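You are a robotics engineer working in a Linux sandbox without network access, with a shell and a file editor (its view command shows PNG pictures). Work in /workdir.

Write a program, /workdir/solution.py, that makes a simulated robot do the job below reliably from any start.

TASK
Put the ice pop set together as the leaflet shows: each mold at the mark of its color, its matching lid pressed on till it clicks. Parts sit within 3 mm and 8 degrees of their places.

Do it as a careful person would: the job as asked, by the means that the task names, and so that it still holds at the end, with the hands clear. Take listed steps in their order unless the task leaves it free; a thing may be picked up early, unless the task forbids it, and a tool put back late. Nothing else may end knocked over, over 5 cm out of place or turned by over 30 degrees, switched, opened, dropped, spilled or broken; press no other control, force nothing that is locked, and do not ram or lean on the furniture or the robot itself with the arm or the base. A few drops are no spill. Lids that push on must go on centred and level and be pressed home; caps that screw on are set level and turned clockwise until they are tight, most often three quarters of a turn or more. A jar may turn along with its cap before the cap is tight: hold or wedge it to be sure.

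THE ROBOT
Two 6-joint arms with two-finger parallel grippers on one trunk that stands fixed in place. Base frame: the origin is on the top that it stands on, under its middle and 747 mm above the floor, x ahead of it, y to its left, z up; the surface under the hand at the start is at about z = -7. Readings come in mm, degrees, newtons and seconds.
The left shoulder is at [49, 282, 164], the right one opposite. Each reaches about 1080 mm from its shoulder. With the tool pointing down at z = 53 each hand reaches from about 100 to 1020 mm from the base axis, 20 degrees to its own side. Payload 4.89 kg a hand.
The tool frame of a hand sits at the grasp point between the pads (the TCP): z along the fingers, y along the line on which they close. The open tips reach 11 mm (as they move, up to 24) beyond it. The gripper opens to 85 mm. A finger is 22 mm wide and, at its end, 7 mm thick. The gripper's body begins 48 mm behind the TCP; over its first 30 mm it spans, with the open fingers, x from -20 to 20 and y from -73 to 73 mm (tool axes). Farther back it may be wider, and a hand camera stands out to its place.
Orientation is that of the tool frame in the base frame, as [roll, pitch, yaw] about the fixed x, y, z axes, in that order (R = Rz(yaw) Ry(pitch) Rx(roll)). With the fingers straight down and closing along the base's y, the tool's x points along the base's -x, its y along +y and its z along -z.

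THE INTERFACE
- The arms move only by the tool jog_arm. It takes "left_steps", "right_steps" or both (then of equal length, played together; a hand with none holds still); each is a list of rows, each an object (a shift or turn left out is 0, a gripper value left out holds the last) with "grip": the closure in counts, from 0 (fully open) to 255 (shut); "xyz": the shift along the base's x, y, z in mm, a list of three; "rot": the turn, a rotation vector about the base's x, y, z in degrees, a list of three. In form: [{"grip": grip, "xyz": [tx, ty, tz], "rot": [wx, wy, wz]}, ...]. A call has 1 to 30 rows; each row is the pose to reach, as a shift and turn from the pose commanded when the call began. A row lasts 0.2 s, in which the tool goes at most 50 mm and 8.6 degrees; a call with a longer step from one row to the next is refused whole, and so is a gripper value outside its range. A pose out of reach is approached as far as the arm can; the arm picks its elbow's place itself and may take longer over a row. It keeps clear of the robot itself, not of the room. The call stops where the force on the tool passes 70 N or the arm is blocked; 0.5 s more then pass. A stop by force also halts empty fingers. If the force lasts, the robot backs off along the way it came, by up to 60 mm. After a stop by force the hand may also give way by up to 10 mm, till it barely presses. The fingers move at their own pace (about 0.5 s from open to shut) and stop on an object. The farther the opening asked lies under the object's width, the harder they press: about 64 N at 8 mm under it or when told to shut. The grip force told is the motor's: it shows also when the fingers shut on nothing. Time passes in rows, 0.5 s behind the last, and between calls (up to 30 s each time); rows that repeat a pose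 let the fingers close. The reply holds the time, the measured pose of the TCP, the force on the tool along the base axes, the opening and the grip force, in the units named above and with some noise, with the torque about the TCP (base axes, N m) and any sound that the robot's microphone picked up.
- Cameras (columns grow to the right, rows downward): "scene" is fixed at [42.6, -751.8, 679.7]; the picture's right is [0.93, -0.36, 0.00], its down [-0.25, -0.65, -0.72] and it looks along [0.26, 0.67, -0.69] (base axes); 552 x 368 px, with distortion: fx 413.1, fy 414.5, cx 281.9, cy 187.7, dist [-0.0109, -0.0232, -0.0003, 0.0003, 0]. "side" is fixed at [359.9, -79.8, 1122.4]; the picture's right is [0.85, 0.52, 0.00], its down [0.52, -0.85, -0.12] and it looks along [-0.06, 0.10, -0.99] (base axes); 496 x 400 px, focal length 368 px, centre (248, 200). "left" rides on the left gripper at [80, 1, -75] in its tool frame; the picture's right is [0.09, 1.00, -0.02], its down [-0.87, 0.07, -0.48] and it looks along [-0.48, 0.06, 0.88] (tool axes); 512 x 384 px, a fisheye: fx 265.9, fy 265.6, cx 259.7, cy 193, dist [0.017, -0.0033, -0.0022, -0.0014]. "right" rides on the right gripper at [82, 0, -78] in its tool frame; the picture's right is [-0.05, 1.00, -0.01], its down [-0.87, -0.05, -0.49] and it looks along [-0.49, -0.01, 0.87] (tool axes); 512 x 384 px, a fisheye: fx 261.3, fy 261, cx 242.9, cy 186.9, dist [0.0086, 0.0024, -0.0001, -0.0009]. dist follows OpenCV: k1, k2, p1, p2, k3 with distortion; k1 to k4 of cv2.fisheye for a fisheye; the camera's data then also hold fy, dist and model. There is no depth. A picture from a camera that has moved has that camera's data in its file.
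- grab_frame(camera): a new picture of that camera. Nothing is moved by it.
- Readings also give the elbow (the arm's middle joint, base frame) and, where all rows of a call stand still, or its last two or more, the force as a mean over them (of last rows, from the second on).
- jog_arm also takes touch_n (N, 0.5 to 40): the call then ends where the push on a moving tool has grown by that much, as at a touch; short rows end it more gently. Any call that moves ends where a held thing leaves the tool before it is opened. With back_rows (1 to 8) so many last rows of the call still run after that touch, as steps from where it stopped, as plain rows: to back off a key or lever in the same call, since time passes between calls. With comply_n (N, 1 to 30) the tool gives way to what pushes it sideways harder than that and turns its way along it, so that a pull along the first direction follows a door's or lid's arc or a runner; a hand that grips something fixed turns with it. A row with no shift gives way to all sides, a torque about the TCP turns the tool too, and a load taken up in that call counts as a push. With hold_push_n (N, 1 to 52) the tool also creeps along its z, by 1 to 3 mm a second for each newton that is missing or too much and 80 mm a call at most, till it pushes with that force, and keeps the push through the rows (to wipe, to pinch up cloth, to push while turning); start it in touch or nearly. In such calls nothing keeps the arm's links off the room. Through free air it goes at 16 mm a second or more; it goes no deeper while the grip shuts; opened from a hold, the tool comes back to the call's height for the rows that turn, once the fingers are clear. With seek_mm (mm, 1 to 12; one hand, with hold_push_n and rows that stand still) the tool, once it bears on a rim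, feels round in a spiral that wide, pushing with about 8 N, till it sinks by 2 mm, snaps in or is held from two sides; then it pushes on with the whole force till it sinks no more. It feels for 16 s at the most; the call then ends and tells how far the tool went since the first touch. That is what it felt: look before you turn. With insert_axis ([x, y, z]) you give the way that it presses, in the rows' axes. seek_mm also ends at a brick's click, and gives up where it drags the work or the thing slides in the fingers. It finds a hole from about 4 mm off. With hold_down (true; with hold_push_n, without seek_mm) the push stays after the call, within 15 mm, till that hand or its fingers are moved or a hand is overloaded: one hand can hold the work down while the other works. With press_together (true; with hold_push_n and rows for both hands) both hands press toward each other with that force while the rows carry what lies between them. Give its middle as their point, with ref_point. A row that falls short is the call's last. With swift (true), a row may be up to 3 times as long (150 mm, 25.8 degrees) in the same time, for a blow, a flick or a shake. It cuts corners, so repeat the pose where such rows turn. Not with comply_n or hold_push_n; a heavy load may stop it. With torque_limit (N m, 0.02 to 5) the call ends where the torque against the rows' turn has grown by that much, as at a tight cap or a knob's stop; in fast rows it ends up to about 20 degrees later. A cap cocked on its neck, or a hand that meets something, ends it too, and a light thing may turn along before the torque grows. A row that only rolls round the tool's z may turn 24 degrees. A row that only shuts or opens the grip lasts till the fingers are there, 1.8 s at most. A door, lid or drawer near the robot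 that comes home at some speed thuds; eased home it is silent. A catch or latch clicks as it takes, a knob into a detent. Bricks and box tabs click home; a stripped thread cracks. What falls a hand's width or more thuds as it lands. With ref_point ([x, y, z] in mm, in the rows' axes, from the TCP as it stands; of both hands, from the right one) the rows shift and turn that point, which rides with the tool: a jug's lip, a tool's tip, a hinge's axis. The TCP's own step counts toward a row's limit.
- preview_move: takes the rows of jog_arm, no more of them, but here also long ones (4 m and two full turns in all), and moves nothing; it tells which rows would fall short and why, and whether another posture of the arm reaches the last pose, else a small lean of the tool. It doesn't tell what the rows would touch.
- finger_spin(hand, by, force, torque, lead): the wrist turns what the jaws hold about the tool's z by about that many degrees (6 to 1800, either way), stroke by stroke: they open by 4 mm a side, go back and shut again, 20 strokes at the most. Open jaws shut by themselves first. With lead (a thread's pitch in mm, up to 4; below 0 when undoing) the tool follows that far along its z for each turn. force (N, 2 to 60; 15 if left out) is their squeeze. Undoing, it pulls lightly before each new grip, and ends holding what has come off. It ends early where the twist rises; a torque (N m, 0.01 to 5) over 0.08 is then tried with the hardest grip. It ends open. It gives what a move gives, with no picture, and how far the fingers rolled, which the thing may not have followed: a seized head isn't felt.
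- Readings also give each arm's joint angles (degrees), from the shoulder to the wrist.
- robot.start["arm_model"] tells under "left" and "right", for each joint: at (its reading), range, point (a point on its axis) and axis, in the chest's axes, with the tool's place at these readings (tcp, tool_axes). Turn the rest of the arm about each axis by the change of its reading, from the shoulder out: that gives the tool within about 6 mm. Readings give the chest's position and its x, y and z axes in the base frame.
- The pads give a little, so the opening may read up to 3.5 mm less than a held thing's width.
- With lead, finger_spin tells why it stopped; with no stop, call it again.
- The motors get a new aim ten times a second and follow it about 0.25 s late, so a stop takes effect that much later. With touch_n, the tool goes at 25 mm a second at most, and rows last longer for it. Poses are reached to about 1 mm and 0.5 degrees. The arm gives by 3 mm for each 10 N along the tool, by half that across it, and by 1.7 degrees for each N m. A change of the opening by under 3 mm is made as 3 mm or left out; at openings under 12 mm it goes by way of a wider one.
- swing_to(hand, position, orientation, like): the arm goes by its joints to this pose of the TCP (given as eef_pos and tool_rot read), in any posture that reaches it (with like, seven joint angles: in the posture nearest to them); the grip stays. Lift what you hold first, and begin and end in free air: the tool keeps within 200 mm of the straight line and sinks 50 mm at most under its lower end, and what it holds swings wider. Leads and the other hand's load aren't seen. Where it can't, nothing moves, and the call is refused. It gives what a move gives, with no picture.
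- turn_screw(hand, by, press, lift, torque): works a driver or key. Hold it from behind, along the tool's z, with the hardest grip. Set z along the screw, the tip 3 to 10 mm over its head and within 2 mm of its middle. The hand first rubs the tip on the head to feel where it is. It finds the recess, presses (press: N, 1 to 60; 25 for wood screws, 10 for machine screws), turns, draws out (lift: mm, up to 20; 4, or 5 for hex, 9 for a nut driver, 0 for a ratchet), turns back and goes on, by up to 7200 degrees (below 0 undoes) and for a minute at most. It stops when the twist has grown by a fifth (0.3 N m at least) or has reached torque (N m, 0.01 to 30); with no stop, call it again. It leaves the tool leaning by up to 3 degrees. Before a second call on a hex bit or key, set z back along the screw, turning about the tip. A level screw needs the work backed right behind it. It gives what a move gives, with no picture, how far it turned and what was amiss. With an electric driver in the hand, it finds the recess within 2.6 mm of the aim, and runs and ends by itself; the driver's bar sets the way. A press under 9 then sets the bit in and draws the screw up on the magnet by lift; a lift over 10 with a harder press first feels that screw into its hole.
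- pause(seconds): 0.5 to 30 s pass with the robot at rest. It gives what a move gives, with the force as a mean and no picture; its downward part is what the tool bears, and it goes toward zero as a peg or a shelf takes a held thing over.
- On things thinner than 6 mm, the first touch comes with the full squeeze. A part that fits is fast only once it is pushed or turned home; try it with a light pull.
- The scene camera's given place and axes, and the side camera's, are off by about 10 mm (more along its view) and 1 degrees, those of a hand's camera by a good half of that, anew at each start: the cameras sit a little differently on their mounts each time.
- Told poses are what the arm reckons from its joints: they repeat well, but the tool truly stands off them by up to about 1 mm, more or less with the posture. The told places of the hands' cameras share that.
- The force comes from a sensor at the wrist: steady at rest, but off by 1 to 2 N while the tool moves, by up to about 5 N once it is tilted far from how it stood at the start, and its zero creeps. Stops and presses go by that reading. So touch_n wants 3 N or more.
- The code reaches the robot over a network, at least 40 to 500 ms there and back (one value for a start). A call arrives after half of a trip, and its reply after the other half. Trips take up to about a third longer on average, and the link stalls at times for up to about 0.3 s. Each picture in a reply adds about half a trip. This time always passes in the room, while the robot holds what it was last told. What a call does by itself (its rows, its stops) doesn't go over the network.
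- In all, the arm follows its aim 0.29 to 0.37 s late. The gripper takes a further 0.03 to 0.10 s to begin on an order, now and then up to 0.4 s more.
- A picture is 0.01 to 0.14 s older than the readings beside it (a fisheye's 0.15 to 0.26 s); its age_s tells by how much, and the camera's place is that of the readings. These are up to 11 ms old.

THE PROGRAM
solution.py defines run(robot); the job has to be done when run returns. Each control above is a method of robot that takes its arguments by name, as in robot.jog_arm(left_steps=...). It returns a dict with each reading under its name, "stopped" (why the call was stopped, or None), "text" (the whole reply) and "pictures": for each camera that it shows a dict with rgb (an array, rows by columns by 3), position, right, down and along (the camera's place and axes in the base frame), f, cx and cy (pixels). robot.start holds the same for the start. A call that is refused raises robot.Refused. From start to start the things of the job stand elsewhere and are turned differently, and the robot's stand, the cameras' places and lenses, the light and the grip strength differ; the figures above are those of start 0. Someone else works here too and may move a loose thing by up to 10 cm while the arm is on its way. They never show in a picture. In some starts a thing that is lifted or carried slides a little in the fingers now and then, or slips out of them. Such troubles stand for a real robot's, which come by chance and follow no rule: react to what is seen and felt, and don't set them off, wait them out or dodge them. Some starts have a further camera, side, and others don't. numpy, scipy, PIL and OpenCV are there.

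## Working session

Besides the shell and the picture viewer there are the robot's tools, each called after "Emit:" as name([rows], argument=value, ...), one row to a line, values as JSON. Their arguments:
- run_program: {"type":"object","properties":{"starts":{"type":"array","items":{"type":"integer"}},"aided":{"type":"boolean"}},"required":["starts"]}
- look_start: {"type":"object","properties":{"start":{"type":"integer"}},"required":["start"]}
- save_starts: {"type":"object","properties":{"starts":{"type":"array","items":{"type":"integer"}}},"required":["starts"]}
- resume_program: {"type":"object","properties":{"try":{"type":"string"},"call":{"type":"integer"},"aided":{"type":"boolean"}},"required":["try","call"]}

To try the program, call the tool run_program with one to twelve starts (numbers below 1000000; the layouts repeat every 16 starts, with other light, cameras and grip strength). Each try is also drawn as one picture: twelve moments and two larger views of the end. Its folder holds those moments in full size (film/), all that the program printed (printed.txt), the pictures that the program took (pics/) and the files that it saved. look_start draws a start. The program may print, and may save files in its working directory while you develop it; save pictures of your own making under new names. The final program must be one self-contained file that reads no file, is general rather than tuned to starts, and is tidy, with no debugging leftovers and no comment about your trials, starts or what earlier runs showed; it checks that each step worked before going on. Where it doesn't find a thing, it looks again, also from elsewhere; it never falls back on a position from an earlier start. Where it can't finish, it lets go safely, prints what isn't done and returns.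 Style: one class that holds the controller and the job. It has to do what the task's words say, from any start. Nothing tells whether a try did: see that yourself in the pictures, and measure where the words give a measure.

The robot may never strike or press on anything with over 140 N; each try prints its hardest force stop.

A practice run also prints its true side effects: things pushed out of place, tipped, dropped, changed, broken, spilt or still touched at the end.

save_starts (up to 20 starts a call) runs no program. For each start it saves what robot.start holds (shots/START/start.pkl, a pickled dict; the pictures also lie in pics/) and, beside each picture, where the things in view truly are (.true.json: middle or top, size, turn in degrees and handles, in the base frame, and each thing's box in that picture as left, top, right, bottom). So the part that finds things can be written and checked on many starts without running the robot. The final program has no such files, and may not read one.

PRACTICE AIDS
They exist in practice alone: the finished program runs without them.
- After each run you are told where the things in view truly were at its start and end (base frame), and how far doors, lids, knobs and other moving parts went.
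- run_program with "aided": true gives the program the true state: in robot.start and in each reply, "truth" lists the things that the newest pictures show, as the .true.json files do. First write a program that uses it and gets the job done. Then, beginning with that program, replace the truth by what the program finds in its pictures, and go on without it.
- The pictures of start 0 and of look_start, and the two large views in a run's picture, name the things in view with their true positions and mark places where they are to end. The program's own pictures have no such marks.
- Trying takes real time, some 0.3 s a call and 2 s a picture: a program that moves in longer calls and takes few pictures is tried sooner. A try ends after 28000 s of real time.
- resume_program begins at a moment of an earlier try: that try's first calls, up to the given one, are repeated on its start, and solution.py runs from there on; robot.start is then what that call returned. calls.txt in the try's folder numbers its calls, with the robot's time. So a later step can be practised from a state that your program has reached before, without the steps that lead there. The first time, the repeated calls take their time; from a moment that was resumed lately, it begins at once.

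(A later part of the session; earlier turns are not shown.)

```bash
cd /workdir && ls && wc -l src/*.py && cat src/10_head.py
```

```text
__pycache__
a.py
b.py
base.py
build.sh
cal0.py
cam.py
det_test.py
ed.py
endpics.py
exp.py
geo.py
held_test.py
insp_test.py
lg.sh
lib.py
mk_held.py
mk_hue.py
mk_insp.py
mk_wall.py
mk_wall2.py
mont.py
off.py
pics
plan_test.py
pp.py
raw.py
reach_test.py
replay.py
runs
shots
solution.py
solution_v1_8of8.py
solution_v2.py
solution_v3.py
solution_v4.py
solution_v5.py
src
start0
truth.py
v
vs.py
wall_test.py
   434 src/10_head.py
   235 src/20_arm.py
   287 src/30_see.py
   218 src/40_know.py
   189 src/50_plan.py
   253 src/60_hand.py
    73 src/70_job.py
     4 src/90_main.py
    28 src/dev.py
    75 src/t_fault.py
    74 src/t_fault2.py
    55 src/t_job.py
    56 src/t_room1.py
    60 src/t_room2.py
    19 src/t_survey.py
  2060 total
"""Put the ice pop set together: the frame on the stand, then the molds, then the lids.

Things are found by fitting their outlines to pictures of the hand cameras, which are first
calibrated on the frame's marks. A lying part is picked up by one hand and passed to the other,
which takes it by its upper end and sets it in from above.

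Poses are 4 x 4 matrices, lengths are in mm and angles in degrees.
"""
from functools import lru_cache, partial
from itertools import chain, combinations, islice, product
from types import SimpleNamespace

import cv2
import numpy as np
from numpy.linalg import inv as inverse
from scipy.optimize import least_squares
from scipy.spatial import ConvexHull
from scipy.spatial.distance import cdist
from scipy.spatial.transform import Rotation

X, Y, Z = np.eye(3)


# ---------------------------------------------------------------- geometry

def shift(offset):
    pose = np.eye(4)
    pose[:3, 3] = offset
    return pose


def turn(vector):
    pose = np.eye(4)
    pose[:3, :3] = cv2.Rodrigues(np.radians(np.asarray(vector, float)))[0]
    return pose


def pose_of(axes, position):
    pose = shift(position)
    pose[:3, :3] = axes
    return pose


def apply(pose, points):
    return np.asarray(points) @ pose[:3, :3].T + pose[:3, 3]


def length(vectors):
    return np.linalg.norm(vectors, axis=-1)


def unit(vectors):
    return vectors / (length(vectors)[..., None] + 1e-12)


def difference(start, end):
    """The shift and the rotation vector, in base axes, from one pose to another."""
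    rotation = Rotation.from_matrix(end[:3, :3] @ start[:3, :3].T)
    return end[:3, 3] - start[:3, 3], rotation.as_rotvec(degrees=True)


def straight(start, end, step=40.0, swing=7.0):
    """Poses on the straight way from start (left out) to end."""
    offset, vector = difference(start, end)
    count = int(max(length(offset) / step, length(vector) / swing)) + 1
    return [pose_of((turn(vector * part) @ start)[:3, :3], start[:3, 3] + offset * part)
            for part in np.arange(1, count + 1) / count]


def ring(width, depth, radius, z, at=(0, 0)):
    """Corner points of a level rounded rectangle."""
    angles = np.radians(np.add.outer([0, 90, 180, 270], np.linspace(0, 90, 5))).ravel()
    x = np.repeat([1, -1, -1, 1], 5) * (width / 2 - radius) + radius * np.cos(angles)
    y = np.repeat([1, 1, -1, -1], 5) * (depth / 2 - radius) + radius * np.sin(angles)
    return np.c_[x + at[0], y + at[1], np.full(20, float(z))]


def prism(width, depth, radius, bottom, top, at=(0, 0)):
    return np.r_[ring(width, depth, radius, bottom, at), ring(width, depth, radius, top, at)]


def rod(start, end, radius):
    """Spheres (x, y, z, radius) that fill a rod."""
    start, end = np.asarray(start, float), np.asarray(end, float)
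    count = int(length(end - start) / radius) + 2
    spheres = np.full((count, 4), float(radius))
    spheres[:, :3] = start + np.outer(np.arange(count) / (count - 1), end - start)
    return spheres


def moved(pose, spheres):
    return np.c_[apply(pose, spheres[:, :3]), spheres[:, 3]]


def grown(spheres, margin):
    return spheres + [0, 0, 0, margin]


def sphere_gap(some, others):
    return (cdist(some[:, :3], others[:, :3]) - some[:, 3:] - others[:, 3]).min()


def in_boxes(boxes, points):
    """The points in the axes of each box."""
    return (points - boxes.centre[:, None]) @ boxes.axes


def box_gap(spheres, boxes):
    outside = np.maximum(np.abs(in_boxes(boxes, spheres[:, :3])) - boxes.half[:, None], 0)
    return (length(outside) - spheres[:, 3]).min(initial=np.inf)


def screened(boxes, eye, points):
    """Which points lie behind a box."""
    start = in_boxes(boxes, eye[None])
    course = in_boxes(boxes, points) - start + 1e-9
    cuts = (np.multiply.outer([-1, 1], boxes.half[:, None]) - start) / course
    enter, leave = cuts.min(0).max(-1), cuts.max(0).min(-1)
    return ((enter < leave) & (enter < 0.985) & (leave > 0)).any(0)


# ---------------------------------------------------------------- the set, at its nominal size

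STEPS = [("mold", ("purple", "blue", "green")), ("mold", ("yellow", "orange", "red")),
         ("lid", ("purple", "blue", "green")), ("lid", ("yellow", "orange", "red"))]
COLORS = STEPS[0][1] + STEPS[1][1]

# The range of hue, and the saturation from which a pixel begins to count as the color.
PAINT = {"red": (-32, 11, 0.19), "orange": (12, 37, 0.19), "yellow": (39, 72, 0.19),
         "green": (85, 150, 0.11), "teal": (155, 200, 0.17), "blue": (204, 246, 0.17),
         "purple": (250, 312, 0.12), "wood": (24, 50, 0.19)}

SLOTS = np.array([[x, y, 0.0] for y in (-1, 1) for x in (-1, 0, 1)])
MARKS, HOLES = SLOTS * [70, 61, 0], SLOTS * [70, 32, 0]
POSTS = list(product((-109, 109), (-59, 59)))
FRAME_ON_TABLE, FRAME_ON_STAND = 19.7, 79.7  # heights of its top face, which holds its origin
FLANGE, RIM = 69.0, 86.0                     # heights on a mold
PLUG, PLATE = 49.0, 55.0                     # heights of their undersides on a lid
BLOCK_HEIGHT = 58.0
LEAFLET_SLOPE = 55.0
DRAWINGS = np.array([[-150.0, 92, 160], [50, 29, 45]])  # of the leaflet's first and last step

# Every shape is a list of convex pieces.
SHAPES = {
    "mold": [np.r_[ring(36, 18, 4, 0), prism(48, 28.4, 9, FLANGE, RIM)],
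             prism(56, 36, 12.5, FLANGE, 71.3)],
    "lid": [prism(12, 3.5, 1, 0, PLUG), prism(41, 22, 6.5, PLUG, PLATE),
            prism(54, 34, 11, PLATE, 57.5), prism(24, 11, 4.5, 57.5, 96.5)],
    "frame": [prism(242, 142, 15, -7, -0.3)] + [prism(6, 50, 2, 0, 20, (x, 0)) for x in (-117, 117)]
             + [prism(18, 18, 9, -FRAME_ON_TABLE, -7, at) for at in POSTS],
    "stand": [prism(252, 152, 20, 0, 14.5)] + [prism(15.7, 15.7, 7.8, 3, 59.5, at) for at in POSTS]
             + [np.r_[prism(9.4, 9.4, 4.7, 59.5, 69.5, at), ring(6.4, 6.4, 3.2, 71.5, at)]
                for at in POSTS],
    "block": [prism(156, 180, 9, 0, BLOCK_HEIGHT)],
    "leaflet": [prism(470, 355, 1, -60, 0, (0, 175))],
}
TOPS = {"mold": [prism(48, 28.4, 9, FLANGE, RIM), SHAPES["mold"][1]], "lid": SHAPES["lid"][1:]}
MOLD_FACES = ConvexHull(SHAPES["mold"][0]).equations

# The height on a thing at which the middle of its silhouette lies.
MIDDLES = {"mold": 47.0, "lid": 57.0, "frame": 0.0, "stand": 12.0, "block": 42.0}

# The height on a thing at which it bears on its seat.
BEARINGS = {"mold": FLANGE, "lid": PLATE, "frame": 0.0}

# How far it may seem to be off its seat: sideways, in height and in angle.
SEAT_TOLERANCES = {"mold": (4, 3.5, 7), "lid": (5, 6.5, 9), "frame": (7, 4, 2.2)}

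# The ways in which a thing rests: its tilt and the height of its middle above the table.
RESTS = {
    "mold": [(83.5 * X, 14.6), (81.7 * Y, 24.8), (0 * X, 47.0), (180 * X, 39.0)],
    "lid": [(106 * X, 16.5), (111 * Y, 25.4), (74.5 * X, 16.9), (69 * Y, 25.9), (0 * X, 66.0)],
    "frame": [(0 * X, FRAME_ON_TABLE)],
    "stand": [(0 * X, 12.0)],
    "block": [(0 * X, 42.0)],
}
TILTS = ([0 * X, 180 * X] + [angle * axis for angle in (35, 75, 105, 145) for axis in (X, Y)]
         + [angle * unit(X + side * Y) for angle in (70, 110) for side in (1, -1)])

# Where a part can be gripped across: the height on it, its widths along x and y, and a cost.
WAISTS = {"mold": [(38, (45.3, 25.8), 0), (24, (42.6, 23.7), 3), (54, (47.6, 28.0), 6)],
          "lid": [(25, (12.0, 3.5), 0), (13, (12.0, 3.5), 3), (53, (54.0, 34.0), 8),
                  (78, (24.0, 12.0), 8), (90, (24.0, 12.0), 13)]}

# From above: the height of the finger tips on a thing, its width there and the opening to spare.
TOP_GRASPS = {"mold": (73.0, 28.4, 16), "lid": (59.5, 12.0, 22), "frame": (-13.0, 34.5, 14)}

# How far a fit may stray from its first guess: along and about x, y and z.
RESTING = (30, 30, 1.5, 1.5, 1.5, 30)
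LEVEL = (30, 30, 1, 0.05, 0.05, 30)
FREE = (30, 30, 30, 25, 25, 25)
GRIPPED = (4, 0.7, 4, 2, 5, 2)
SEATED = (4, 4, 4, 4, 4, 4)
UNMOVED = (3, 3, 0.2, 0.2, 0.2, 3)
CENTRED = (0.1, 2, 0.1, 0.05, 0.05, 0.05)
SIGHT = 640.0  # no outline is trusted from farther off

# How a thing may have moved between the pads, in the tool's axes.
SLIPS = ([shift(offset) for offset in (0 * Z, 9 * Z, 9 * X, -9 * X, 19 * Z, 30 * Z)]
         + [turn(angle * X) for angle in (11, -11)]
         + [turn(sign * swing * Y) @ shift(-sign * slide * X)
            for slide, swing, sign in product((0, 13, 26), (12, 25, 40, 55, 70), (1, -1))])

# ---------------------------------------------------------------- the robot

HANDS = ("left", "right")
SIDE = {"left": 1, "right": -1}
OTHER = {"left": "right", "right": "left"}
UPPER_ARM, FOREARM, WRIST_OFFSET, WRIST_LINK, TOOL_LENGTH = 425.0, 392.0, 134.0, 100.0, 242.0
DOWN = turn(180 * Y)
APPROACH = 66.0  # length of the straight way into a grasp
HOVER = 105.0    # of that down into a seat
CRUISE = 130.0   # height above the table at which the hands travel
STROKE = 50.0    # length of a push
RELEASE = 12.0   # the fingers open by this much to let go
WIDE_OPEN = 85.3
MEETINGS = [(440, 0, 130), (400, 0, 190), (440, 100, 150), (440, -100, 150), (350, 0, 250)]
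TRUNK = np.concatenate([rod((0, 0, 10), (0, 0, 36), 61), rod((-5, 0, 100), (-170, 0, 900), 28),
                        [[-80, 0, 105, 42]], *(rod((-60, y, 99), (62, y, 99), 13) for y in (-17, 0, 17))])


def tip_reach(opening):
    """How far the finger tips stand beyond the TCP."""
    return np.sqrt(57.15 ** 2 - (opening / 2 - 5.3) ** 2) - 32.4


@lru_cache(maxsize=None)
def gripper_spheres(opening):
    tip, half = tip_reach(opening), opening / 2
    rods = [rod((x, half + 3.5, tip - 3), (x, half + 3.5, tip - 8), 3.6) for x in (-8, -3, 3, 8)]
    for x in (-1, 1):
        rods += [rod((5 * x, half + 7, tip - 12), (5 * x, half + 7, tip - 38), 7),
                 rod((10 * x, half + 8, tip - 46), (10 * x, 13, -77), 10),
                 rod((5 * x, half + 24, tip - 51), (5 * x, 55 + half / 6, -63 - half * 0.57), 11)]
    finger = np.concatenate(rods)
    return np.r_[finger, finger * [1, -1, 1, 1], rod((0, -18, -76), (0, 18, -76), 29),
                 rod((0, 0, -115), (0, 0, -150), 41), rod((-36, 0, -94), (-36, 0, -106), 25),
                 rod((45, 0, -118), (70, 0, -104), 10), [[82, 0, -97, 22]]]


# ---------------------------------------------------------------- pictures

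# A filter that answers to a sharp step, but not to the soft border of a shadow.
SHARP_STEP = np.array([[1, 0, 0, 0, -3, 0, 0, 0, 3, 0, 0, 0, -1]]) / 2


def project(view, points):
    """Pixels of points in a hand camera's fisheye picture."""
    local = apply(inverse(view.pose), points)
    radius = np.hypot(local[..., 0], local[..., 1]) + 1e-9
    angle = np.arctan2(radius, local[..., 2])
    stretch = angle * np.polyval(view.lens, np.minimum(angle, 1.4) ** 2) / radius
    return local[..., :2] * stretch[..., None] * view.focal + view.centre


def at_height(view, pixel, z):
    """The point at that height which a pixel shows."""
    flat = (np.asarray(pixel) - view.centre) / view.focal
    angle = length(flat)
    for _ in range(4):
        angle = length(flat) / np.polyval(view.lens, angle ** 2)
    ray = view.pose[:3, :3] @ np.r_[unit(flat) * np.sin(angle), np.cos(angle)]
    return view.pose[:3, 3] + ray * (z - view.pose[2, 3]) / min(ray[2], -0.05)


def crossings(blobs):
    """Pairs of blobs whose rays meet, each with the point at which they do."""
    for pair in combinations(blobs, 2):
        eyes = np.array([blob.view.pose[:3, 3] for blob in pair])
        rays = unit([blob.point for blob in pair] - eyes)
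        depths = np.linalg.lstsq(rays.T * [1, -1], eyes[1] - eyes[0], rcond=None)[0]
        ends = eyes + rays * depths[:, None]
        if depths.min() > 80 and length(np.cross(*rays)) > 0.2 and length(ends[1] - ends[0]) < 15:
            yield pair, ends.mean(0)


def sample(image, pixels):
    return cv2.remap(image, pixels.astype(np.float32), None, cv2.INTER_LINEAR)


def likeness(hsv, color):
    """From 0 to 1, how much pixels look like the color. Near wood's hue, plastic must be richer."""
    hue, saturation, value = np.moveaxis(hsv, -1, 0)
    low, high, pale = PAINT[color]
    off = np.abs((hue - (low + high) / 2 + 180) % 360 - 180) - (high - low) / 2
    if color != "wood":
        pale = pale + 0.25 * np.exp(-((hue - 35) / 10) ** 2)
    return (np.clip(0.5 - off / 5, 0, 1) * np.clip((saturation - pale) / 0.2, 0, 1)
            * np.clip((saturation * value - 0.03) / 0.05, 0, 1))


def tint(hsv, color):
    """How far pixels lean toward the color. This also tells on faces that gloss makes pale."""
    hue, saturation, value = np.moveaxis(hsv, -1, 0)
    return saturation * np.cos(np.radians(hue - np.mean(PAINT[color][:2]))) * np.minimum(4 * value, 1)


def outline(pieces, eye, spacing):
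    """Points on the silhouette of convex pieces, with outward normals and their pieces' numbers."""
    ahead = np.concatenate(pieces).mean(0) - eye
    across = unit(np.cross(ahead, [0.3, 0.5, 0.8]))
    basis = np.array([across, np.cross(unit(ahead), across), ahead / (ahead @ ahead)]).T

    def flatten(points):
        local = (points - eye) @ basis
        return local[:, :2] / np.maximum(local[:, 2:], 0.05)

    hulls = [piece[cv2.convexHull(flatten(piece).astype(np.float32), returnPoints=False)[:, 0]]
             for piece in pieces]
    points, tangents, numbers = [], [], []
    for number, hull in enumerate(hulls):
        edges = np.roll(hull, -1, 0) - hull
        spans = length(flatten(hull + edges) - flatten(hull)) + 1e-9
        ends = np.cumsum(spans)
        stations = np.arange(spacing / 2, ends[-1], spacing)
        k = np.searchsorted(ends, stations)
        points.append(hull[k] + edges[k] * (1 - (ends[k] - stations) / spans[k])[:, None])
        tangents.append(edges[k])
        numbers.append(np.full(len(k), number))
    points, tangents, numbers = map(np.concatenate, (points, tangents, numbers))
    flat, keep = flatten(points), np.ones(len(points), bool)
    for number, corners in enumerate(map(flatten, hulls)):
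        outward = unit(np.roll(corners, -1, 0) - corners)[:, ::-1] * [1, -1]
        keep &= (numbers == number) | ((flat @ outward.T - (corners * outward).sum(1)).max(1) > 0.8)
    return points[keep], unit(np.cross(tangents, points - eye))[keep], numbers[keep]


def silhouette(view, pieces, pose):
    """The pixels that convex pieces cover."""
    mask = np.zeros(view.raw.shape[:2], np.uint8)
    for piece in pieces:
        corners = np.round(8 * project(view, apply(pose, piece))).astype(np.int32)
        cv2.fillConvexPoly(mask, cv2.convexHull(corners), 1, shift=3)
    return mask


def glancing(eye, points):
    """Which rays meet a mold, or more so its foot, at so flat an angle that gloss hides its color."""
    slopes = unit(points - eye) @ MOLD_FACES[:, :3].T
    depths = np.where(slopes < 0, (MOLD_FACES @ np.r_[eye, 1]) / (np.abs(slopes) + 1e-9), -np.inf)
    met = depths.argmax(1)
    return slopes[np.arange(len(points)), met] > np.where(MOLD_FACES[met, 2] < -0.9, -0.55, -0.24)


class IcePopJob:
    """Controller and job. A step that goes wrong raises RuntimeError and is tried again."""

    def __init__(self, robot):
        self.robot = robot
        self.reading = robot.start
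        self.rng = np.random.default_rng(0)
        model = robot.start["arm_model"]
        self.shoulder = {hand: np.add(robot.start["chest position"], model[hand]["point"][0])
                         for hand in HANDS}
        self.limits = {hand: np.delete(model[hand]["range"], 2, 0) + [3, -3] for hand in HANDS}
        self.mount = {hand: np.eye(4) for hand in HANDS}   # true camera pose in the told one
        self.gains = {hand: np.ones(3) for hand in HANDS}  # white balance
        self.held = {hand: None for hand in HANDS}
        self.slots = {color: range(6) for color in COLORS}  # where each color's mark may be
        self.scale = 1.0
        self.table = 0.0
        self.surveyed = False
        self.headroom = 0.0  # kept free above level things, on which a lost part may stand
        self.bounds = {"left": (525 * Y, Y), "far": (800 * X, X),  # a point and the outward normal
                       "right": (-740 * Y, -Y), "near": (-420 * X, -X)}
        self.frame, self.stand, self.block, self.leaflet = (
            self.new_thing(*names) for names in
            (("frame", "white"), ("stand", "teal"), ("block", "wood"), ("leaflet", "white")))
        self.parts = {names: self.new_thing(*names) for names in product(("mold", "lid"), COLORS)}
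        self.things = [self.frame, self.stand, self.block, self.leaflet, *self.parts.values()]

    @staticmethod
    def new_thing(kind, color):
        """pose is None while unknown, merit is the evidence for it, in_tool the pose in a hand.

        missed holds the grasps that have failed since the thing was last gripped.
        """
        return SimpleNamespace(kind=kind, color=color, name=f"{color} {kind}", pose=None, merit=0.0,
                               in_tool=None, width=0.0, fallen=False, seated=False, clicked=False,
                               troubles=0, missed=[])

    def twin(self, thing):
        """A mold's lid, or a lid's mold."""
        return self.parts.get(("lid" if thing.kind == "mold" else "mold", thing.color))

    def base(self, thing):
        return self.stand if thing is self.frame else self.frame

    def loose_parts(self, without):
        return [part for part in self.parts.values()
                if part is not without and not part.seated and part.in_tool is None]

    def pieces(self, thing, pose=None):
        """A thing's pieces, without what is sunk in a hole when it stands at this pose."""
        pose = thing.pose if pose is None else pose
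        sunk = thing.seated or (thing.kind == "lid" and thing.in_tool is None and pose[2, 2] > 0.95)
        shapes = TOPS if sunk and thing.kind in TOPS else SHAPES
        return [piece * (1 if thing is self.leaflet else self.scale) for piece in shapes[thing.kind]]

    def middle(self, thing):
        """The middle of a thing, in its own axes."""
        return MIDDLES[thing.kind] * self.scale * Z

    def spheres(self, thing):
        """Spheres on a thing, in its own axes."""
        rods = [rod(a, b, 6) for piece in self.pieces(thing)
                for a, b in combinations(np.r_[piece[2:20:5], piece[-18::5]], 2)]
        return np.unique(np.round(np.concatenate(rods) / 6) * 6, axis=0)

    def obstacles(self, *without):
        """Boxes round all things but those named and those held."""
        left_out = [*without, *self.held.values()]
        boxes = self.boxes(thing for thing in self.things
                           if not any(thing is other for other in left_out))
        boxes.centre[boxes.axes[:, 2, 2] > 0.95] += self.headroom * Z
        return boxes

    def boxes(self, things):
        """Boxes round the pieces of those things whose poses are known."""
        rows = [(apply(thing.pose, (piece.min(0) + piece.max(0)) / 2), thing.pose[:3, :3],
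                 np.ptp(piece, axis=0) / 2)
                for thing in things if thing is not None and thing.pose is not None
                for piece in self.pieces(thing)]
        return SimpleNamespace(centre=np.reshape([row[0] for row in rows], (-1, 3)),
                               axes=np.reshape([row[1] for row in rows], (-1, 3, 3)),
                               half=np.reshape([row[2] for row in rows], (-1, 3)))

    def relocate(self, thing, pose):
        """Note a thing's new pose. The stand and all that is seated on it move as one."""
        change = pose @ inverse(thing.pose)
        for other in self.things:
            if other is thing or (thing.seated and other.seated):
                other.pose = change @ other.pose
```

```bash
cd /workdir && cat src/30_see.py
```

```text
    # ------------------------------------------------------------ seeing

    def picture(self, hand):
        self.take_reading(self.robot.pause(seconds=0.5))
        shot = self.robot.grab_frame(camera=hand)["pictures"][hand]
        axes = Rotation.from_matrix(np.array([shot["right"], shot["down"], shot["along"]]).T)
        view = SimpleNamespace(
            hand=hand, raw=shot["rgb"], told=pose_of(axes.as_matrix(), shot["position"]),
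            focal=np.array([shot["f"], shot["fy"]]), centre=np.array([shot["cx"], shot["cy"]]),
            lens=np.r_[shot["dist"][::-1], 1.0],
            robot=np.r_[self.body("left").whole, self.body("right").whole, TRUNK])
        return self.develop(view)

    def develop(self, view):
        """Apply what is known of the camera's mount and color cast to a view."""
        view.pose = view.told @ self.mount[view.hand]
        balanced = (view.raw * self.gains[view.hand] / 255).astype(np.float32)
        view.rgb = cv2.GaussianBlur(balanced, (0, 0), 0.6)
        view.hsv = cv2.cvtColor(view.rgb, cv2.COLOR_RGB2HSV)
        return view

    def look(self, hand, target, distance, heading, dip, reserved=()):
        """A list with the view from the free viewpoint nearest to the one asked for, if there is one.

        The viewpoint also leaves room for the other arm in the reserved postures.
        """
        others, boxes = [self.body(OTHER[hand]), *reserved], self.obstacles()
        changes = sorted(product((0, 60, 130), (0, 25, -25, 55, -55, 90, -90), (0, -15, 15, -30)),
                         key=lambda change: np.abs(change) @ [0.6, 1, 1.5])
        tools = (shift(target) @ turn((heading + aside) * Z) @ turn((dip + steeper - 90) * Y)
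                 @ shift((distance + farther) * Z) @ turn(29 * Y) @ DOWN @ shift([-81, 0, 77])
                 for farther, aside, steeper in changes)
        free = (tool for tool in tools
                if all(self.room_at(hand, tool, other, boxes, WIDE_OPEN) > 15 for other in others))
        for tool in islice(free, 0, 20, 4):
            poses = self.route(hand, tool)
            if poses:
                self.arrive(hand, poses)
                self.set_opening(hand, WIDE_OPEN)
                return [self.picture(hand)]
        return []

    @staticmethod
    def visible(view, points, boxes):
        """Which points lie in the picture, behind neither a box nor the robot."""
        eye, pixels = view.pose[:3, 3], project(view, points)
        rays, spheres = unit(points - eye), view.robot[:, :3] - eye
        along = rays @ spheres.T
        behind_robot = (((spheres ** 2).sum(1) - along ** 2 < (view.robot[:, 3] + 1.5) ** 2)
                        & (along > 25) & (along < length(points - eye)[:, None] + 5))
        return (np.all((pixels > 4) & (pixels < np.subtract(view.raw.shape[1::-1], 5)), axis=1)
                & (rays @ view.pose[:3, 2] > 0.53) & ~behind_robot.any(1)
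                & ~screened(boxes, eye, points))

    @staticmethod
    def blobs(view, color, z, least, most, level):
        """Patches of a color whose area, taken to lie at height z, is within the bounds."""
        mask = (likeness(view.hsv, color) > level).astype(np.uint8)
        mask = cv2.morphologyEx(mask, cv2.MORPH_CLOSE, np.ones((3, 3), np.uint8))
        count, labels, stats, centres = cv2.connectedComponentsWithStats(mask)
        found = []
        for label in range(1, count):
            point = at_height(view, centres[label], z)
            area = stats[label, 4] * (length(point - view.pose[:3, 3]) / view.focal[0]) ** 2
            if least < area < most:
                found.append(SimpleNamespace(color=color, pixel=centres[label], point=point,
                                             size=stats[label, 4], mask=labels == label, view=view))
        return found

    def patches(self, thing, views, unexplained):
        """Blobs that may show a thing, even before a paler backdrop of its hue.

        If so asked, they leave out what its mark and its twin cover.
        """
        least, most = (250, 9000) if thing.color in COLORS else (12000, 70000)
        twin, z, found = self.twin(thing), self.table + 30, []
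        for view in views:
            covered = 0
            if unexplained and twin:
                covered = silhouette(view, [self.mark(thing.color)], self.frame.pose)
                if twin.pose is not None:
                    covered |= silhouette(view, self.pieces(twin), twin.pose)
                covered = cv2.dilate(covered, np.ones((7, 7), np.uint8))
            for backdrop in self.blobs(view, thing.color, z, most, np.inf, 0.35):
                saturation = view.hsv[..., 1]
                covered |= backdrop.mask & (saturation < np.median(saturation[backdrop.mask]) + 0.2)
            found += self.blobs(view, thing.color, z, least, most, 0.35 + covered)
        return [blob for blob in found if length(blob.point - blob.view.pose[:3, 3]) < SIGHT]

    def mark(self, color):
        return prism(28, 12, 0.2, -0.1, 0, MARKS[self.slots[color][0]]) * self.scale

    def painted(self, thing, pose):
        """The pieces of a thing that show by their color, and these colors."""
        if thing is self.frame:
            return [self.mark(color) for color in COLORS], COLORS
        pieces = self.pieces(thing, pose)
        return pieces, [thing.color] * len(pieces)

    def edges(self, view, thing, pose, boxes, reach):
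        """Seek the picture's edges within reach (pixels) of the thing's outline at this pose."""
        eye = view.pose[:3, 3]
        pieces, colors = self.painted(thing, pose)
        spacing = 5.0 if thing.kind in ("stand", "block") else 2.0
        local_eye = apply(inverse(pose), eye)
        points, normals, numbers = outline(pieces, local_eye, spacing)
        pale = (thing.kind == "mold") & (numbers == 0)
        pale[pale] = glancing(local_eye / self.scale, (points - normals)[pale] / self.scale)
        points, normals = apply(pose, points), normals @ pose[:3, :3].T
        visible = self.visible(view, points, boxes)
        blends = screened(self.boxes([self.twin(thing)]), eye, 4 * (points + 1.5 * normals) - 3 * eye)
        seen = visible & ~pale & ~blends
        if seen.sum() < 12 or length(pose[:3, 3] - eye) > SIGHT:
            return None
        points, normals, colors = points[seen], normals[seen], np.array(colors)[numbers[seen]]
        pixel_size = np.maximum(length(points - eye) / view.focal[0], 0.7)
        steps = np.arange(-reach - 2.5, reach + 2.6, 0.5)
        across = normals[:, None] * np.outer(pixel_size, steps)[..., None]
        strips = sample(view.rgb, project(view, points[:, None] + across))
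        hsv = cv2.cvtColor(strips, cv2.COLOR_RGB2HSV)
        inside = np.zeros(hsv.shape[:2])
        for color in set(colors):
            inside[colors == color] = likeness(hsv[colors == color], color)
        fall = np.clip(inside[:, :-8] - inside[:, 8:], 0, 1)
        if thing.color in COLORS:
            tints = tint(hsv, thing.color)
            fading = np.clip(4 * (tints[:, :-8] - tints[:, 8:] - 0.02), 0, 0.4)
            fall = np.maximum(fall, fading * (1 - inside[:, 8:]))
        change = strips[:, 5:-3] - strips[:, 3:-5]
        contrast = length(change - 0.6 * change.mean(2, keepdims=True))
        strength = contrast * np.minimum(fall, 0.5) * (1 - 0.5 * (steps[4:-4] / (reach + 0.5)) ** 2)
        rows, best = np.arange(len(points)), strength[:, 1:-1].argmax(1) + 1
        before, peak, after = (contrast[rows, best + k] for k in (-1, 0, 1))
        fraction = np.clip((after - before) / np.maximum(4 * peak - 2 * (before + after), 1e-6), -1, 1)
        return SimpleNamespace(points=points, normals=normals, pixel_size=pixel_size,
                               miss=steps[best + 4] + fraction / 2, share=visible.mean(),
                               sure=np.clip((fall[rows, best] - 0.1) / 0.3, 0, 1))

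    def fit(self, thing, guess, views, slack, reach=8, axes=np.eye(3)):
        """Fit a thing's outline to the views, with so much slack along and about the axes.

        The result has the pose, the share of the seen outline that lies on edges (score), how much
        more of it does than doesn't (merit) and the greatest share that one view shows (seen).
        """
        boxes = self.boxes(other for other in self.things if other is not thing)
        pose, strayed, prior = guess, np.zeros(6), np.diag(1.0 / np.square(slack))
        for reach in [r for r in (24, 16, 12, 8, 8, 5, 5, 3, 3, 2, 2) if r <= reach]:
            found = [e for e in (self.edges(view, thing, pose, boxes, reach) for view in views) if e]
            pivot = apply(pose, self.middle(thing))
            matrix, pull = prior.copy(), -prior @ strayed
            for e in found:
                levers = np.radians(np.cross(e.points - pivot, e.normals))
                slopes = np.c_[e.normals @ axes, levers @ axes] / e.pixel_size[:, None]
                weights = 0.3 * e.sure / (1 + (3 * e.miss / reach) ** 2) / reach
                matrix += slopes.T * weights @ slopes
                pull += slopes.T * weights @ e.miss
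            step = np.linalg.solve(matrix, pull)
            strayed += step
            pose = shift(pivot + axes @ step[:3]) @ turn(axes @ step[3:]) @ shift(-pivot) @ pose
        hits = [e.sure * (np.abs(e.miss) < 1.2) for e in found]
        return SimpleNamespace(pose=pose, middle=apply(pose, self.middle(thing)),
                               score=np.concatenate(hits).mean() if hits else 0.0,
                               merit=sum((hit - 0.5) @ (1 / e.pixel_size) for hit, e in zip(hits, found)),
                               seen=max((e.share for e in found), default=0.0))

    def find_marks(self, view, z):
        """The pose at height z that explains most marks in a view, and each color's slot."""
        blobs = [blob for color in COLORS for blob in self.blobs(view, color, z, 90, 650, 0.25)]
        marks = MARKS * self.scale
        best = (0.0, None, {})
        for one, two in combinations(blobs, 2):
            seen = two.point - one.point
            for i, j in product(self.slots[one.color], self.slots[two.color]):
                span = marks[j] - marks[i]
                if i == j or one.color == two.color or abs(length(seen) / length(span) - 1) > 0.18:
                    continue
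                spread = marks * length(seen) / length(span)
                angle = np.degrees(np.arctan2(np.cross(span, seen)[2], span @ seen))
                pose = shift(one.point) @ turn(angle * Z) @ shift(-spread[i])
                gaps = cdist([blob.point for blob in blobs], apply(pose, spread))
                near = {blobs[b].color: (k, gaps[b, k]) for k, b in enumerate(gaps.argmin(0))
                        if gaps[b, k] < 10 and k in self.slots[blobs[b].color]}
                merit = sum(1 - gap / 30 for _, gap in near.values())
                if len(near) >= (2 if self.frame.seated else 4) and merit > best[0]:
                    best = (merit, pose, {color: [k] for color, (k, _) in near.items()})
        return best[1:]

    def spot_frame(self, views):
        """Fits of the frame. As its marks merge with molds, a seated one is sought all round, too."""
        frame, last, fits = self.frame, self.frame.pose, []
        heights = [last[2, 3]] if frame.seated else self.table + np.array([20, 50, 80])
        guesses = [self.find_marks(view, z)[0] for view in views for z in heights]
        if frame.seated:
            guesses += [shift([x, y, 0]) @ last for x, y in product(range(-100, 101, 20), repeat=2)]
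        for guess in guesses:
            if guess is not None:
                self.relocate(frame, guess)
                fits.append(self.fit(frame, guess, views, LEVEL if frame.seated else FREE, 16))
        self.relocate(frame, last)
        return fits

    def overlap(self, blob, thing, pose):
        """How alike a blob and the thing's silhouette are, their middles laid on each other."""
        pixels = cv2.findNonZero(silhouette(blob.view, self.pieces(thing, pose), pose))
        if pixels is None:
            return 0.0
        pixels = np.round(pixels[:, 0] - pixels.mean(0) + blob.pixel).astype(int)
        columns, rows = np.clip(pixels, 0, np.subtract(blob.mask.shape[::-1], 1)).T
        common = blob.mask[rows, columns].sum()
        return common / (len(pixels) + blob.size - common)

    def sites(self, thing, views, resting):
        """Blobs that may show the thing, with the tilts that it may have and its middle for each.

        A resting thing's height is known. Any other is placed where the rays of two blobs meet.
        """
        blobs = self.patches(thing, views, unexplained=False)
        if resting:
            for blob in blobs:
                yield [blob], [(tilt, at_height(blob.view, blob.pixel, self.table + self.scale * z))
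                               for tilt, z in RESTS[thing.kind]]
        else:
            for pair, point in crossings(self.patches(thing, views, unexplained=True) + blobs):
                yield pair, [(tilt, point) for tilt in TILTS]

    def spot(self, thing, views, taken, resting):
        """The good fits of a thing anywhere in the views, but for at the places taken."""
        slack, reach = (RESTING if resting else FREE, 12) if thing.color in COLORS else (LEVEL, 24)
        likely = [] if resting else [thing.pose, *(self.seat(thing, slot) for slot in range(6))]
        fits = [self.fit(thing, pose, views, FREE, reach) for pose in likely if pose is not None]
        for blobs, options in self.sites(thing, views, resting):
            explained = taken + [fit.middle for fit in fits if fit.score > 0.85]
            if any(length(place - point) < 15 for place in explained for _, point in options):
                continue
            guesses = []
            for tilt, point in options:
                if np.any(point < [-100, -760, self.table - 10]) or np.any(point > [850, 760, 200]):
                    continue
                poses = [shift(point) @ turn(yaw * Z) @ turn(tilt) @ shift(-self.middle(thing))
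                         for yaw in range(0, 360 if length(tilt) % 180 else 180, 15)]
                merits = np.array([np.mean([self.overlap(blob, thing, pose) for blob in blobs])
                                   for pose in poses])
                peaks = merits >= np.maximum(np.roll(merits, 1), np.roll(merits, -1)).clip(0.4)
                guesses += [(merits[k], poses[k]) for k in np.flatnonzero(peaks)]
            for _, pose in sorted(guesses, key=lambda guess: -guess[0])[:5]:
                pose = self.fit(thing, pose, [blob.view for blob in blobs], slack, reach).pose
                fits.append(self.fit(thing, pose, views, slack, 5))
        solid = self.boxes(part for part in self.parts.values() if part.seated)
        return [fit for fit in fits if fit.seen > 0.6 and fit.score > 0.62
                and box_gap(np.array([[*fit.middle + 4 * Z, 0]]), solid) > 0]

    def find_leaflet(self, views):
        """The pose of the leaflet's page, from the two bold stands that are drawn on it; or None."""
        blobs = [blob for view in views for level in (0.15, 0.5)
                 for blob in self.blobs(view, "teal", self.table + 100, 150, 6000, level)]
        points = [point for _, point in crossings(blobs) if point[0] > 450]
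        span, best = DRAWINGS[0] - DRAWINGS[1], (30, None)
        for upper, lower in product(points, repeat=2):
            seen = upper - lower
            size = length(seen) / length(span)
            heading = turn(np.degrees(np.arctan2(seen[1], seen[0]) - np.arctan2(span[1], span[0])) * Z)
            feet = [upper, lower] - apply(heading, DRAWINGS * size)
            miss = np.abs(feet[:, 2] - self.table).sum()
            if 0.85 < size < 1.15 and heading[0, 1] > 0.85 and miss < best[0]:
                best = (miss, shift([*feet[0, :2], self.table]) @ heading @ turn(LEAFLET_SLOPE * X))
        return best[1]

    def find_wall(self, views, heading):
        """A point on the table's left edge, along which a wall stands, and its outward normal."""
        along, offsets = np.linspace(-200, 200, 81), np.arange(470.0, 810.0, 2)
        line = apply(shift([330, 0, self.table]) @ turn(heading * Z), np.outer(along, X))
        grid, boxes = line[:, None] + np.outer(offsets, Y), self.boxes(self.things)
        steps, ranked = [], []
        for view in views:
            seen = self.visible(view, grid.reshape(-1, 3), boxes).reshape(grid.shape[:2])
            seen = cv2.erode(seen.astype(np.uint8), np.ones((9, 17), np.uint8))
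            strip = cv2.blur(np.log(sample(view.rgb, project(view, grid)) + 0.05), (1, 7))
            step = cv2.filter2D(strip, -1, SHARP_STEP)
            steps.append(step * (seen / (length(step) + 0.15))[..., None])
        for yaw in np.arange(-8, 8.1, 0.5):
            columns = np.add.outer(np.round(along * np.radians(yaw) / 2).astype(int), range(15, 155))
            sharpness = sum(length(np.take_along_axis(step, columns[..., None], 1).mean(0))
                            for step in steps)
            ranked.append((sharpness.max(), heading + yaw, offsets[15 + sharpness.argmax()]))
        _, yaw, offset = max(ranked)
        return np.array([330, offset, 0]), turn(yaw * Z)[:3, 1]
```

```bash
cd /workdir && cat src/40_know.py; cat mk_hue.py; cat build.sh
```

```text
    # ------------------------------------------------------------ getting to know the scene

    def read_marks(self, hand):
        """Find the frame on the table and read which color belongs to which hole."""
        aims = ((440, 0, 0), (440, 120, -30), (440, -120, 30), (330, 0, 0), (520, 0, 40),
                (350, 200, 0), (350, -200, 0))
        for view in chain.from_iterable(self.look(hand, [x, y, self.table], 470, heading, 78)
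                                        for x, y, heading in aims):
            smooth = cv2.blur(view.raw, (5, 5)).reshape(-1, 3)
            white = smooth[smooth.min(1) >= np.percentile(smooth.min(1), 99)].mean(0)
            self.gains[hand] = white.mean() / white
            pose, slots = self.find_marks(self.develop(view), self.table + FRAME_ON_TABLE)
            if len(slots) == 6:
                self.slots = slots
            if pose is not None and len(self.slots["red"]) == 1:
                self.frame.pose = pose
                return
        raise RuntimeError("the frame's marks aren't found")

    def sight_marks(self, hand):
        """Views of the frame from all round, each with the pixels of the marks' middles."""
        viewpoints = ((400, 0, 85), (290, 0, 55), (270, -55, 60), (260, -110, 78),
                      (255, -50, 95), (255, 50, 95), (260, 110, 78), (270, 55, 60))
        sightings = []
        for view in chain.from_iterable(self.look(hand, self.frame.pose[:3, 3], *viewpoint)
                                        for viewpoint in viewpoints):
            pose, _ = self.find_marks(view, self.frame.pose[2, 3])
            if pose is not None:
                result = self.fit(self.frame, pose, [view], FREE, 12)
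                if result.score > 0.7 and result.seen > 0.7:
                    self.frame.pose = pose
                    sightings.append((view, result.pose))
        return sightings

    def solve_mounts(self, sightings):
        """Fit the cameras' mounts, the set's scale and the frame's pose as each hand saw it.

        Returns these and the worst view's miss in pixels.
        """
        def unpack(values):
            return [(shift(v[:3]) @ turn(v[3:6]), shift(v[6:9]) @ turn(v[9] * Z))
                    for v in values[1:].reshape(-1, 10)]

        def misses(values):
            rows = []
            for (mount, frame), seen in zip(unpack(values), sightings.values()):
                for view, pose in seen:
                    mounted = SimpleNamespace(**{**vars(view), "pose": view.told @ mount})
                    rows.append(project(mounted, apply(frame, MARKS * values[0]))
                                - project(view, apply(pose, MARKS * self.scale)))
            return np.ravel(rows)

        guess = [self.scale]
        for seen in sightings.values():
            pose = seen[-1][1]
            guess += [0] * 6 + [*pose[:3, 3], np.degrees(np.arctan2(pose[1, 0], pose[0, 0]))]
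        result = least_squares(misses, guess, x_scale="jac")
        worst = length(result.fun.reshape(-1, 6, 2)).mean(1).max()
        return unpack(result.x), result.x[0], worst

    def calibrate(self):
        """Learn the cameras' mounts and color casts, the set's scale and the table's height."""
        sightings = {}
        for hand in HANDS:
            self.park(OTHER[hand])
            for _ in range(4):
                self.read_marks(hand)
                seen = self.sight_marks(hand)
                if len(seen) >= 6 and self.solve_mounts({hand: seen})[2] < 1.2:
                    break
            else:
                raise RuntimeError(f"the {hand} camera's views of the frame don't agree")
            sightings[hand] = seen
            bar = np.linspace(-80 * X, 80 * X, 9)[None]
            white = np.concatenate([sample(view.raw, project(view, apply(pose, bar)))[0]
                                    for view, pose in seen]) + 1.0
            self.gains[hand] = np.median(white.mean(1, keepdims=True) / white, axis=0)
        solved, self.scale, _ = self.solve_mounts(sightings)
        self.mount = {hand: mount for hand, (mount, _) in zip(HANDS, solved)}
        self.frame.pose = solved[-1][1]
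        self.table = np.mean([frame[2, 3] for _, frame in solved]) - FRAME_ON_TABLE * self.scale

    def notice(self, views):
        """Bring the poses of the loose things up to date."""
        for color in ("wood", "teal", *COLORS):
            things = [thing for thing in self.things
                      if thing.color == color and not thing.seated and thing.in_tool is None]
            claims, taken, doubtful = [], [], []
            for thing in things:
                sure = False
                if thing.pose is not None:
                    fit = self.fit(thing, thing.pose, views, RESTING if color in COLORS else LEVEL, 5)
                    if fit.seen > 0.7 and fit.score > 0.7 and fit.merit > thing.merit / 2:
                        claims.append((max(fit.merit, thing.merit), thing, fit.pose))
                    elif fit.seen < 0.5 or fit.score > 0.35:
                        claims.append((thing.merit, thing, thing.pose))
                    elif color not in COLORS:
                        claims.append((0.0, thing, thing.pose))
                    sure = fit.seen > 0.7 and fit.score > 0.85
                if sure:
                    taken.append(fit.middle)
                if not sure or fit.merit < 50:
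                    doubtful.append(thing)
            claims += [(fit.merit, thing, fit.pose) for thing in doubtful
                       for fit in self.spot(thing, views, taken, resting=True)]
            taken = []
            for thing in things:
                thing.pose, thing.merit = None, 0.0
            for merit, thing, pose in sorted(claims, key=lambda claim: -claim[0]):
                middle = apply(pose, self.middle(thing))
                if thing.pose is None and all(length((middle - place)[:2]) > 25 for place in taken):
                    thing.pose, thing.merit = pose, merit
                    taken.append(middle)

    def notice_leaning(self, part, views, place):
        """Find a part that shows near a place but rests in no known way, as when it leans."""
        if part.merit < 50 and any(length((clue - place)[:2]) < 110 for clue in self.clues(part, views)):
            for fit in self.spot(part, views, [], resting=False):
                if fit.score > 0.75 and fit.merit > part.merit:
                    part.pose, part.merit = fit.pose, fit.merit

    def sweep(self, hand):
        """Look over the middle of the table and the hand's side of it."""
        self.park(OTHER[hand])
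        side = SIDE[hand]
        views = self.look(hand, [280, 0, self.table], 470, 0, 90)
        self.notice(views)
        views += self.look(hand, [330, 330 * side, self.table], 420, 0, 92)
        views += self.look(hand, [500, 300 * side, self.table], 420, -20 * side, 75)
        if not views:
            raise RuntimeError(f"the {hand} camera gets no view of the table")
        self.notice(views)
        return views

    def survey(self):
        """Find the leaflet, the loose things and the walls."""
        views = []
        for y, distance in ((-80, 480), (80, 480), (0, 380), (180, 400), (-160, 400)):
            views += self.look("right", [660, y, 110], distance, 0, 45)
            self.leaflet.pose = self.find_leaflet(views)
            if self.leaflet.pose is not None:
                break
        else:
            raise RuntimeError("the leaflet isn't found")
        ahead = unit(self.leaflet.pose[:3, 1] * [1, 1, 0])
        self.bounds["far"] = (self.leaflet.pose[:3, 3] + 230 * ahead, ahead)
        self.sweep("right")
        self.surveyed = True
        self.bounds["left"] = self.find_wall(self.sweep("left"), np.degrees(np.arcsin(ahead[1])))

    def inspect(self, thing, hand, target):
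        """Look closely at a place from two sides. Returns the views and the best fit of the thing."""
        self.park(OTHER[hand])
        away = target - self.shoulder[hand]
        heading = np.degrees(np.arctan2(away[1], away[0])) + 10 * thing.troubles * self.rng.normal()
        distance = 250 if thing.color in COLORS else 330
        views = self.look(hand, target, distance, heading - 65, 68)
        views += self.look(hand, target, distance, heading + 65, 68)
        self.notice(views)
        for part in self.loose_parts(thing):
            self.notice_leaning(part, views, target)
        if thing is self.frame:
            fits = self.spot_frame(views)
        else:
            twin = self.twin(thing)
            loose = twin and twin.merit > 50 and not twin.seated
            taken = [apply(twin.pose, self.middle(twin))] if loose else []
            fits = self.spot(thing, views, taken, resting=True)
            if thing.color in COLORS and not any(fit.score > 0.8 for fit in fits):
                fits += self.spot(thing, views, taken, resting=False)
        good = [fit for fit in fits if fit.score > 0.62]
        return views, max(good, key=lambda fit: fit.merit, default=None)

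    def follow_up(self, thing, hands, places):
        """Inspect a few places, and those that turn up there. Returns close views of the thing."""
        visited = []
        while places and len(visited) < 4:
            visited.append(np.minimum(places[0], [np.inf, np.inf, self.table + 80]))
            hand = max(hands, key=lambda hand: SIDE[hand] * visited[-1][1])
            views, fit = self.inspect(thing, hand, visited[-1])
            if fit and length((fit.middle - visited[-1])[:2]) < 60:
                thing.pose, thing.merit = thing.pose if thing.seated else fit.pose, fit.merit
                self.relocate(thing, fit.pose)
                return views
            places = [place for place in places + self.clues(thing, views)
                      if length((place - np.array(visited))[:, :2]).min() > 50]
            if fit:
                places.insert(0, fit.middle)
        return []

    def locate(self, thing):
        """Find a thing where it was last seen, or else anywhere. Returns close views of it."""
        hands = [hand for hand in HANDS if self.held[hand] is None]
        self.headroom = 80.0 if thing.troubles else 0.0
        try:
            self.back_off()
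            for sweeper in (None, *hands[::1 if thing.kind == "mold" else -1]):
                views = self.sweep(sweeper) if sweeper else []
                places = [] if thing.pose is None else [apply(thing.pose, self.middle(thing))]
                views = self.follow_up(thing, hands, places + self.clues(thing, views))
                if views:
                    return views
        finally:
            self.headroom = 0.0
        raise RuntimeError(f"the {thing.name} isn't found")

    def clues(self, thing, views):
        """Places where something of the thing's color shows that nothing known accounts for."""
        if thing is self.frame:
            poses = [self.find_marks(view, self.table + 50)[0] for view in views]
            return [pose[:3, 3] for pose in poses if pose is not None]
        known = self.boxes([self.leaflet, self.block])
        blobs = [blob for blob in self.patches(thing, views, unexplained=True)
                 if np.all(np.abs(blob.point[:2] - [350, 0]) < [450, 700])
                 and self.visible(blob.view, blob.point[None], known)[0]]
        blobs.sort(key=lambda blob: -(likeness(blob.view.hsv[blob.mask], thing.color) > 0.9).sum())
        return [blob.point for blob in blobs[:3]]

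from replay import *
from multiprocessing import Pool
def med(v,mask):
    h=v.hsv[mask>0]
    if len(h)<15: return None
    return h.astype(np.float16)[::max(1,len(h)//300)]
def one(r):
    try: j=recal(r)
    except Exception as e: print(r,repr(e)); return []
    ns=names(r); hs=''.join(n[-1] for n in ns); m=re.match(r'(L{7,})(R{10,})(LLL)',hs); rows=[]
    for a in ns[m.end(1)-8:m.end(1)]+ns[m.start(2)+1:m.start(2)+9]:
        v=rview(j,r,a); f=j.fit(j.frame,j.frame.pose,[v],FREE,5)
        if f.score>0.8 and f.seen>0.9:
            for c in COLORS:
                mk=cv2.erode(silhouette(v,[j.mark(c)],f.pose),np.ones((3,3),np.uint8))
                rows.append((r,a,'mark',c,0,f.score,med(v,mk)))
    # parts where the survey found them, in all later pictures in which they still fit
    for a in ns[m.end(2)-3::2]:
        v=rview(j,r,a)
        for t in j.parts.values():
            if t.pose is None or t.merit<25: continue
            e=j.edges(v,t,t.pose,j.boxes(o for o in j.things if o is not t),3)
            if e and e.share>0.8 and (e.sure*(np.abs(e.miss)<2.2)).mean()>0.6:
                f=j.fit(t,t.pose,[v],RESTING,3)
                if f.score>0.8: rows.append((r,a,t.kind,t.color,length(f.middle-v.pose[:3,3]),f.score,med(v,silhouette(v,j.pieces(t),f.pose))))
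    return rows
if __name__=='__main__':
    seen={}
    for r in sorted(os.listdir('runs')):
        if int(r[:3])>=15 and os.path.isdir(f'runs/{r}/pics') and re.match(r'(L{7,})(R{10,})(LLL)',''.join(n[-1] for n in names(r))): seen[r.split('start')[1]]=r
    print(len(seen))
    R=sum(Pool(2).map(one,list(seen.values()),1),[]); pickle.dump(R,open('/tmp/hues.pkl','wb')); print(len(R))
#!/bin/bash
# build.sh [test file]: concatenates the sources
cd /workdir
if [ -n "$1" ]; then cat src/[1-8][0-9]_*.py src/dev.py src/$1 > solution.py; else cat src/[1-9][0-9]_*.py > solution.py; fi
cat src/[1-8][0-9]_*.py src/dev.py > lib.py
python3 -m py_compile solution.py
```

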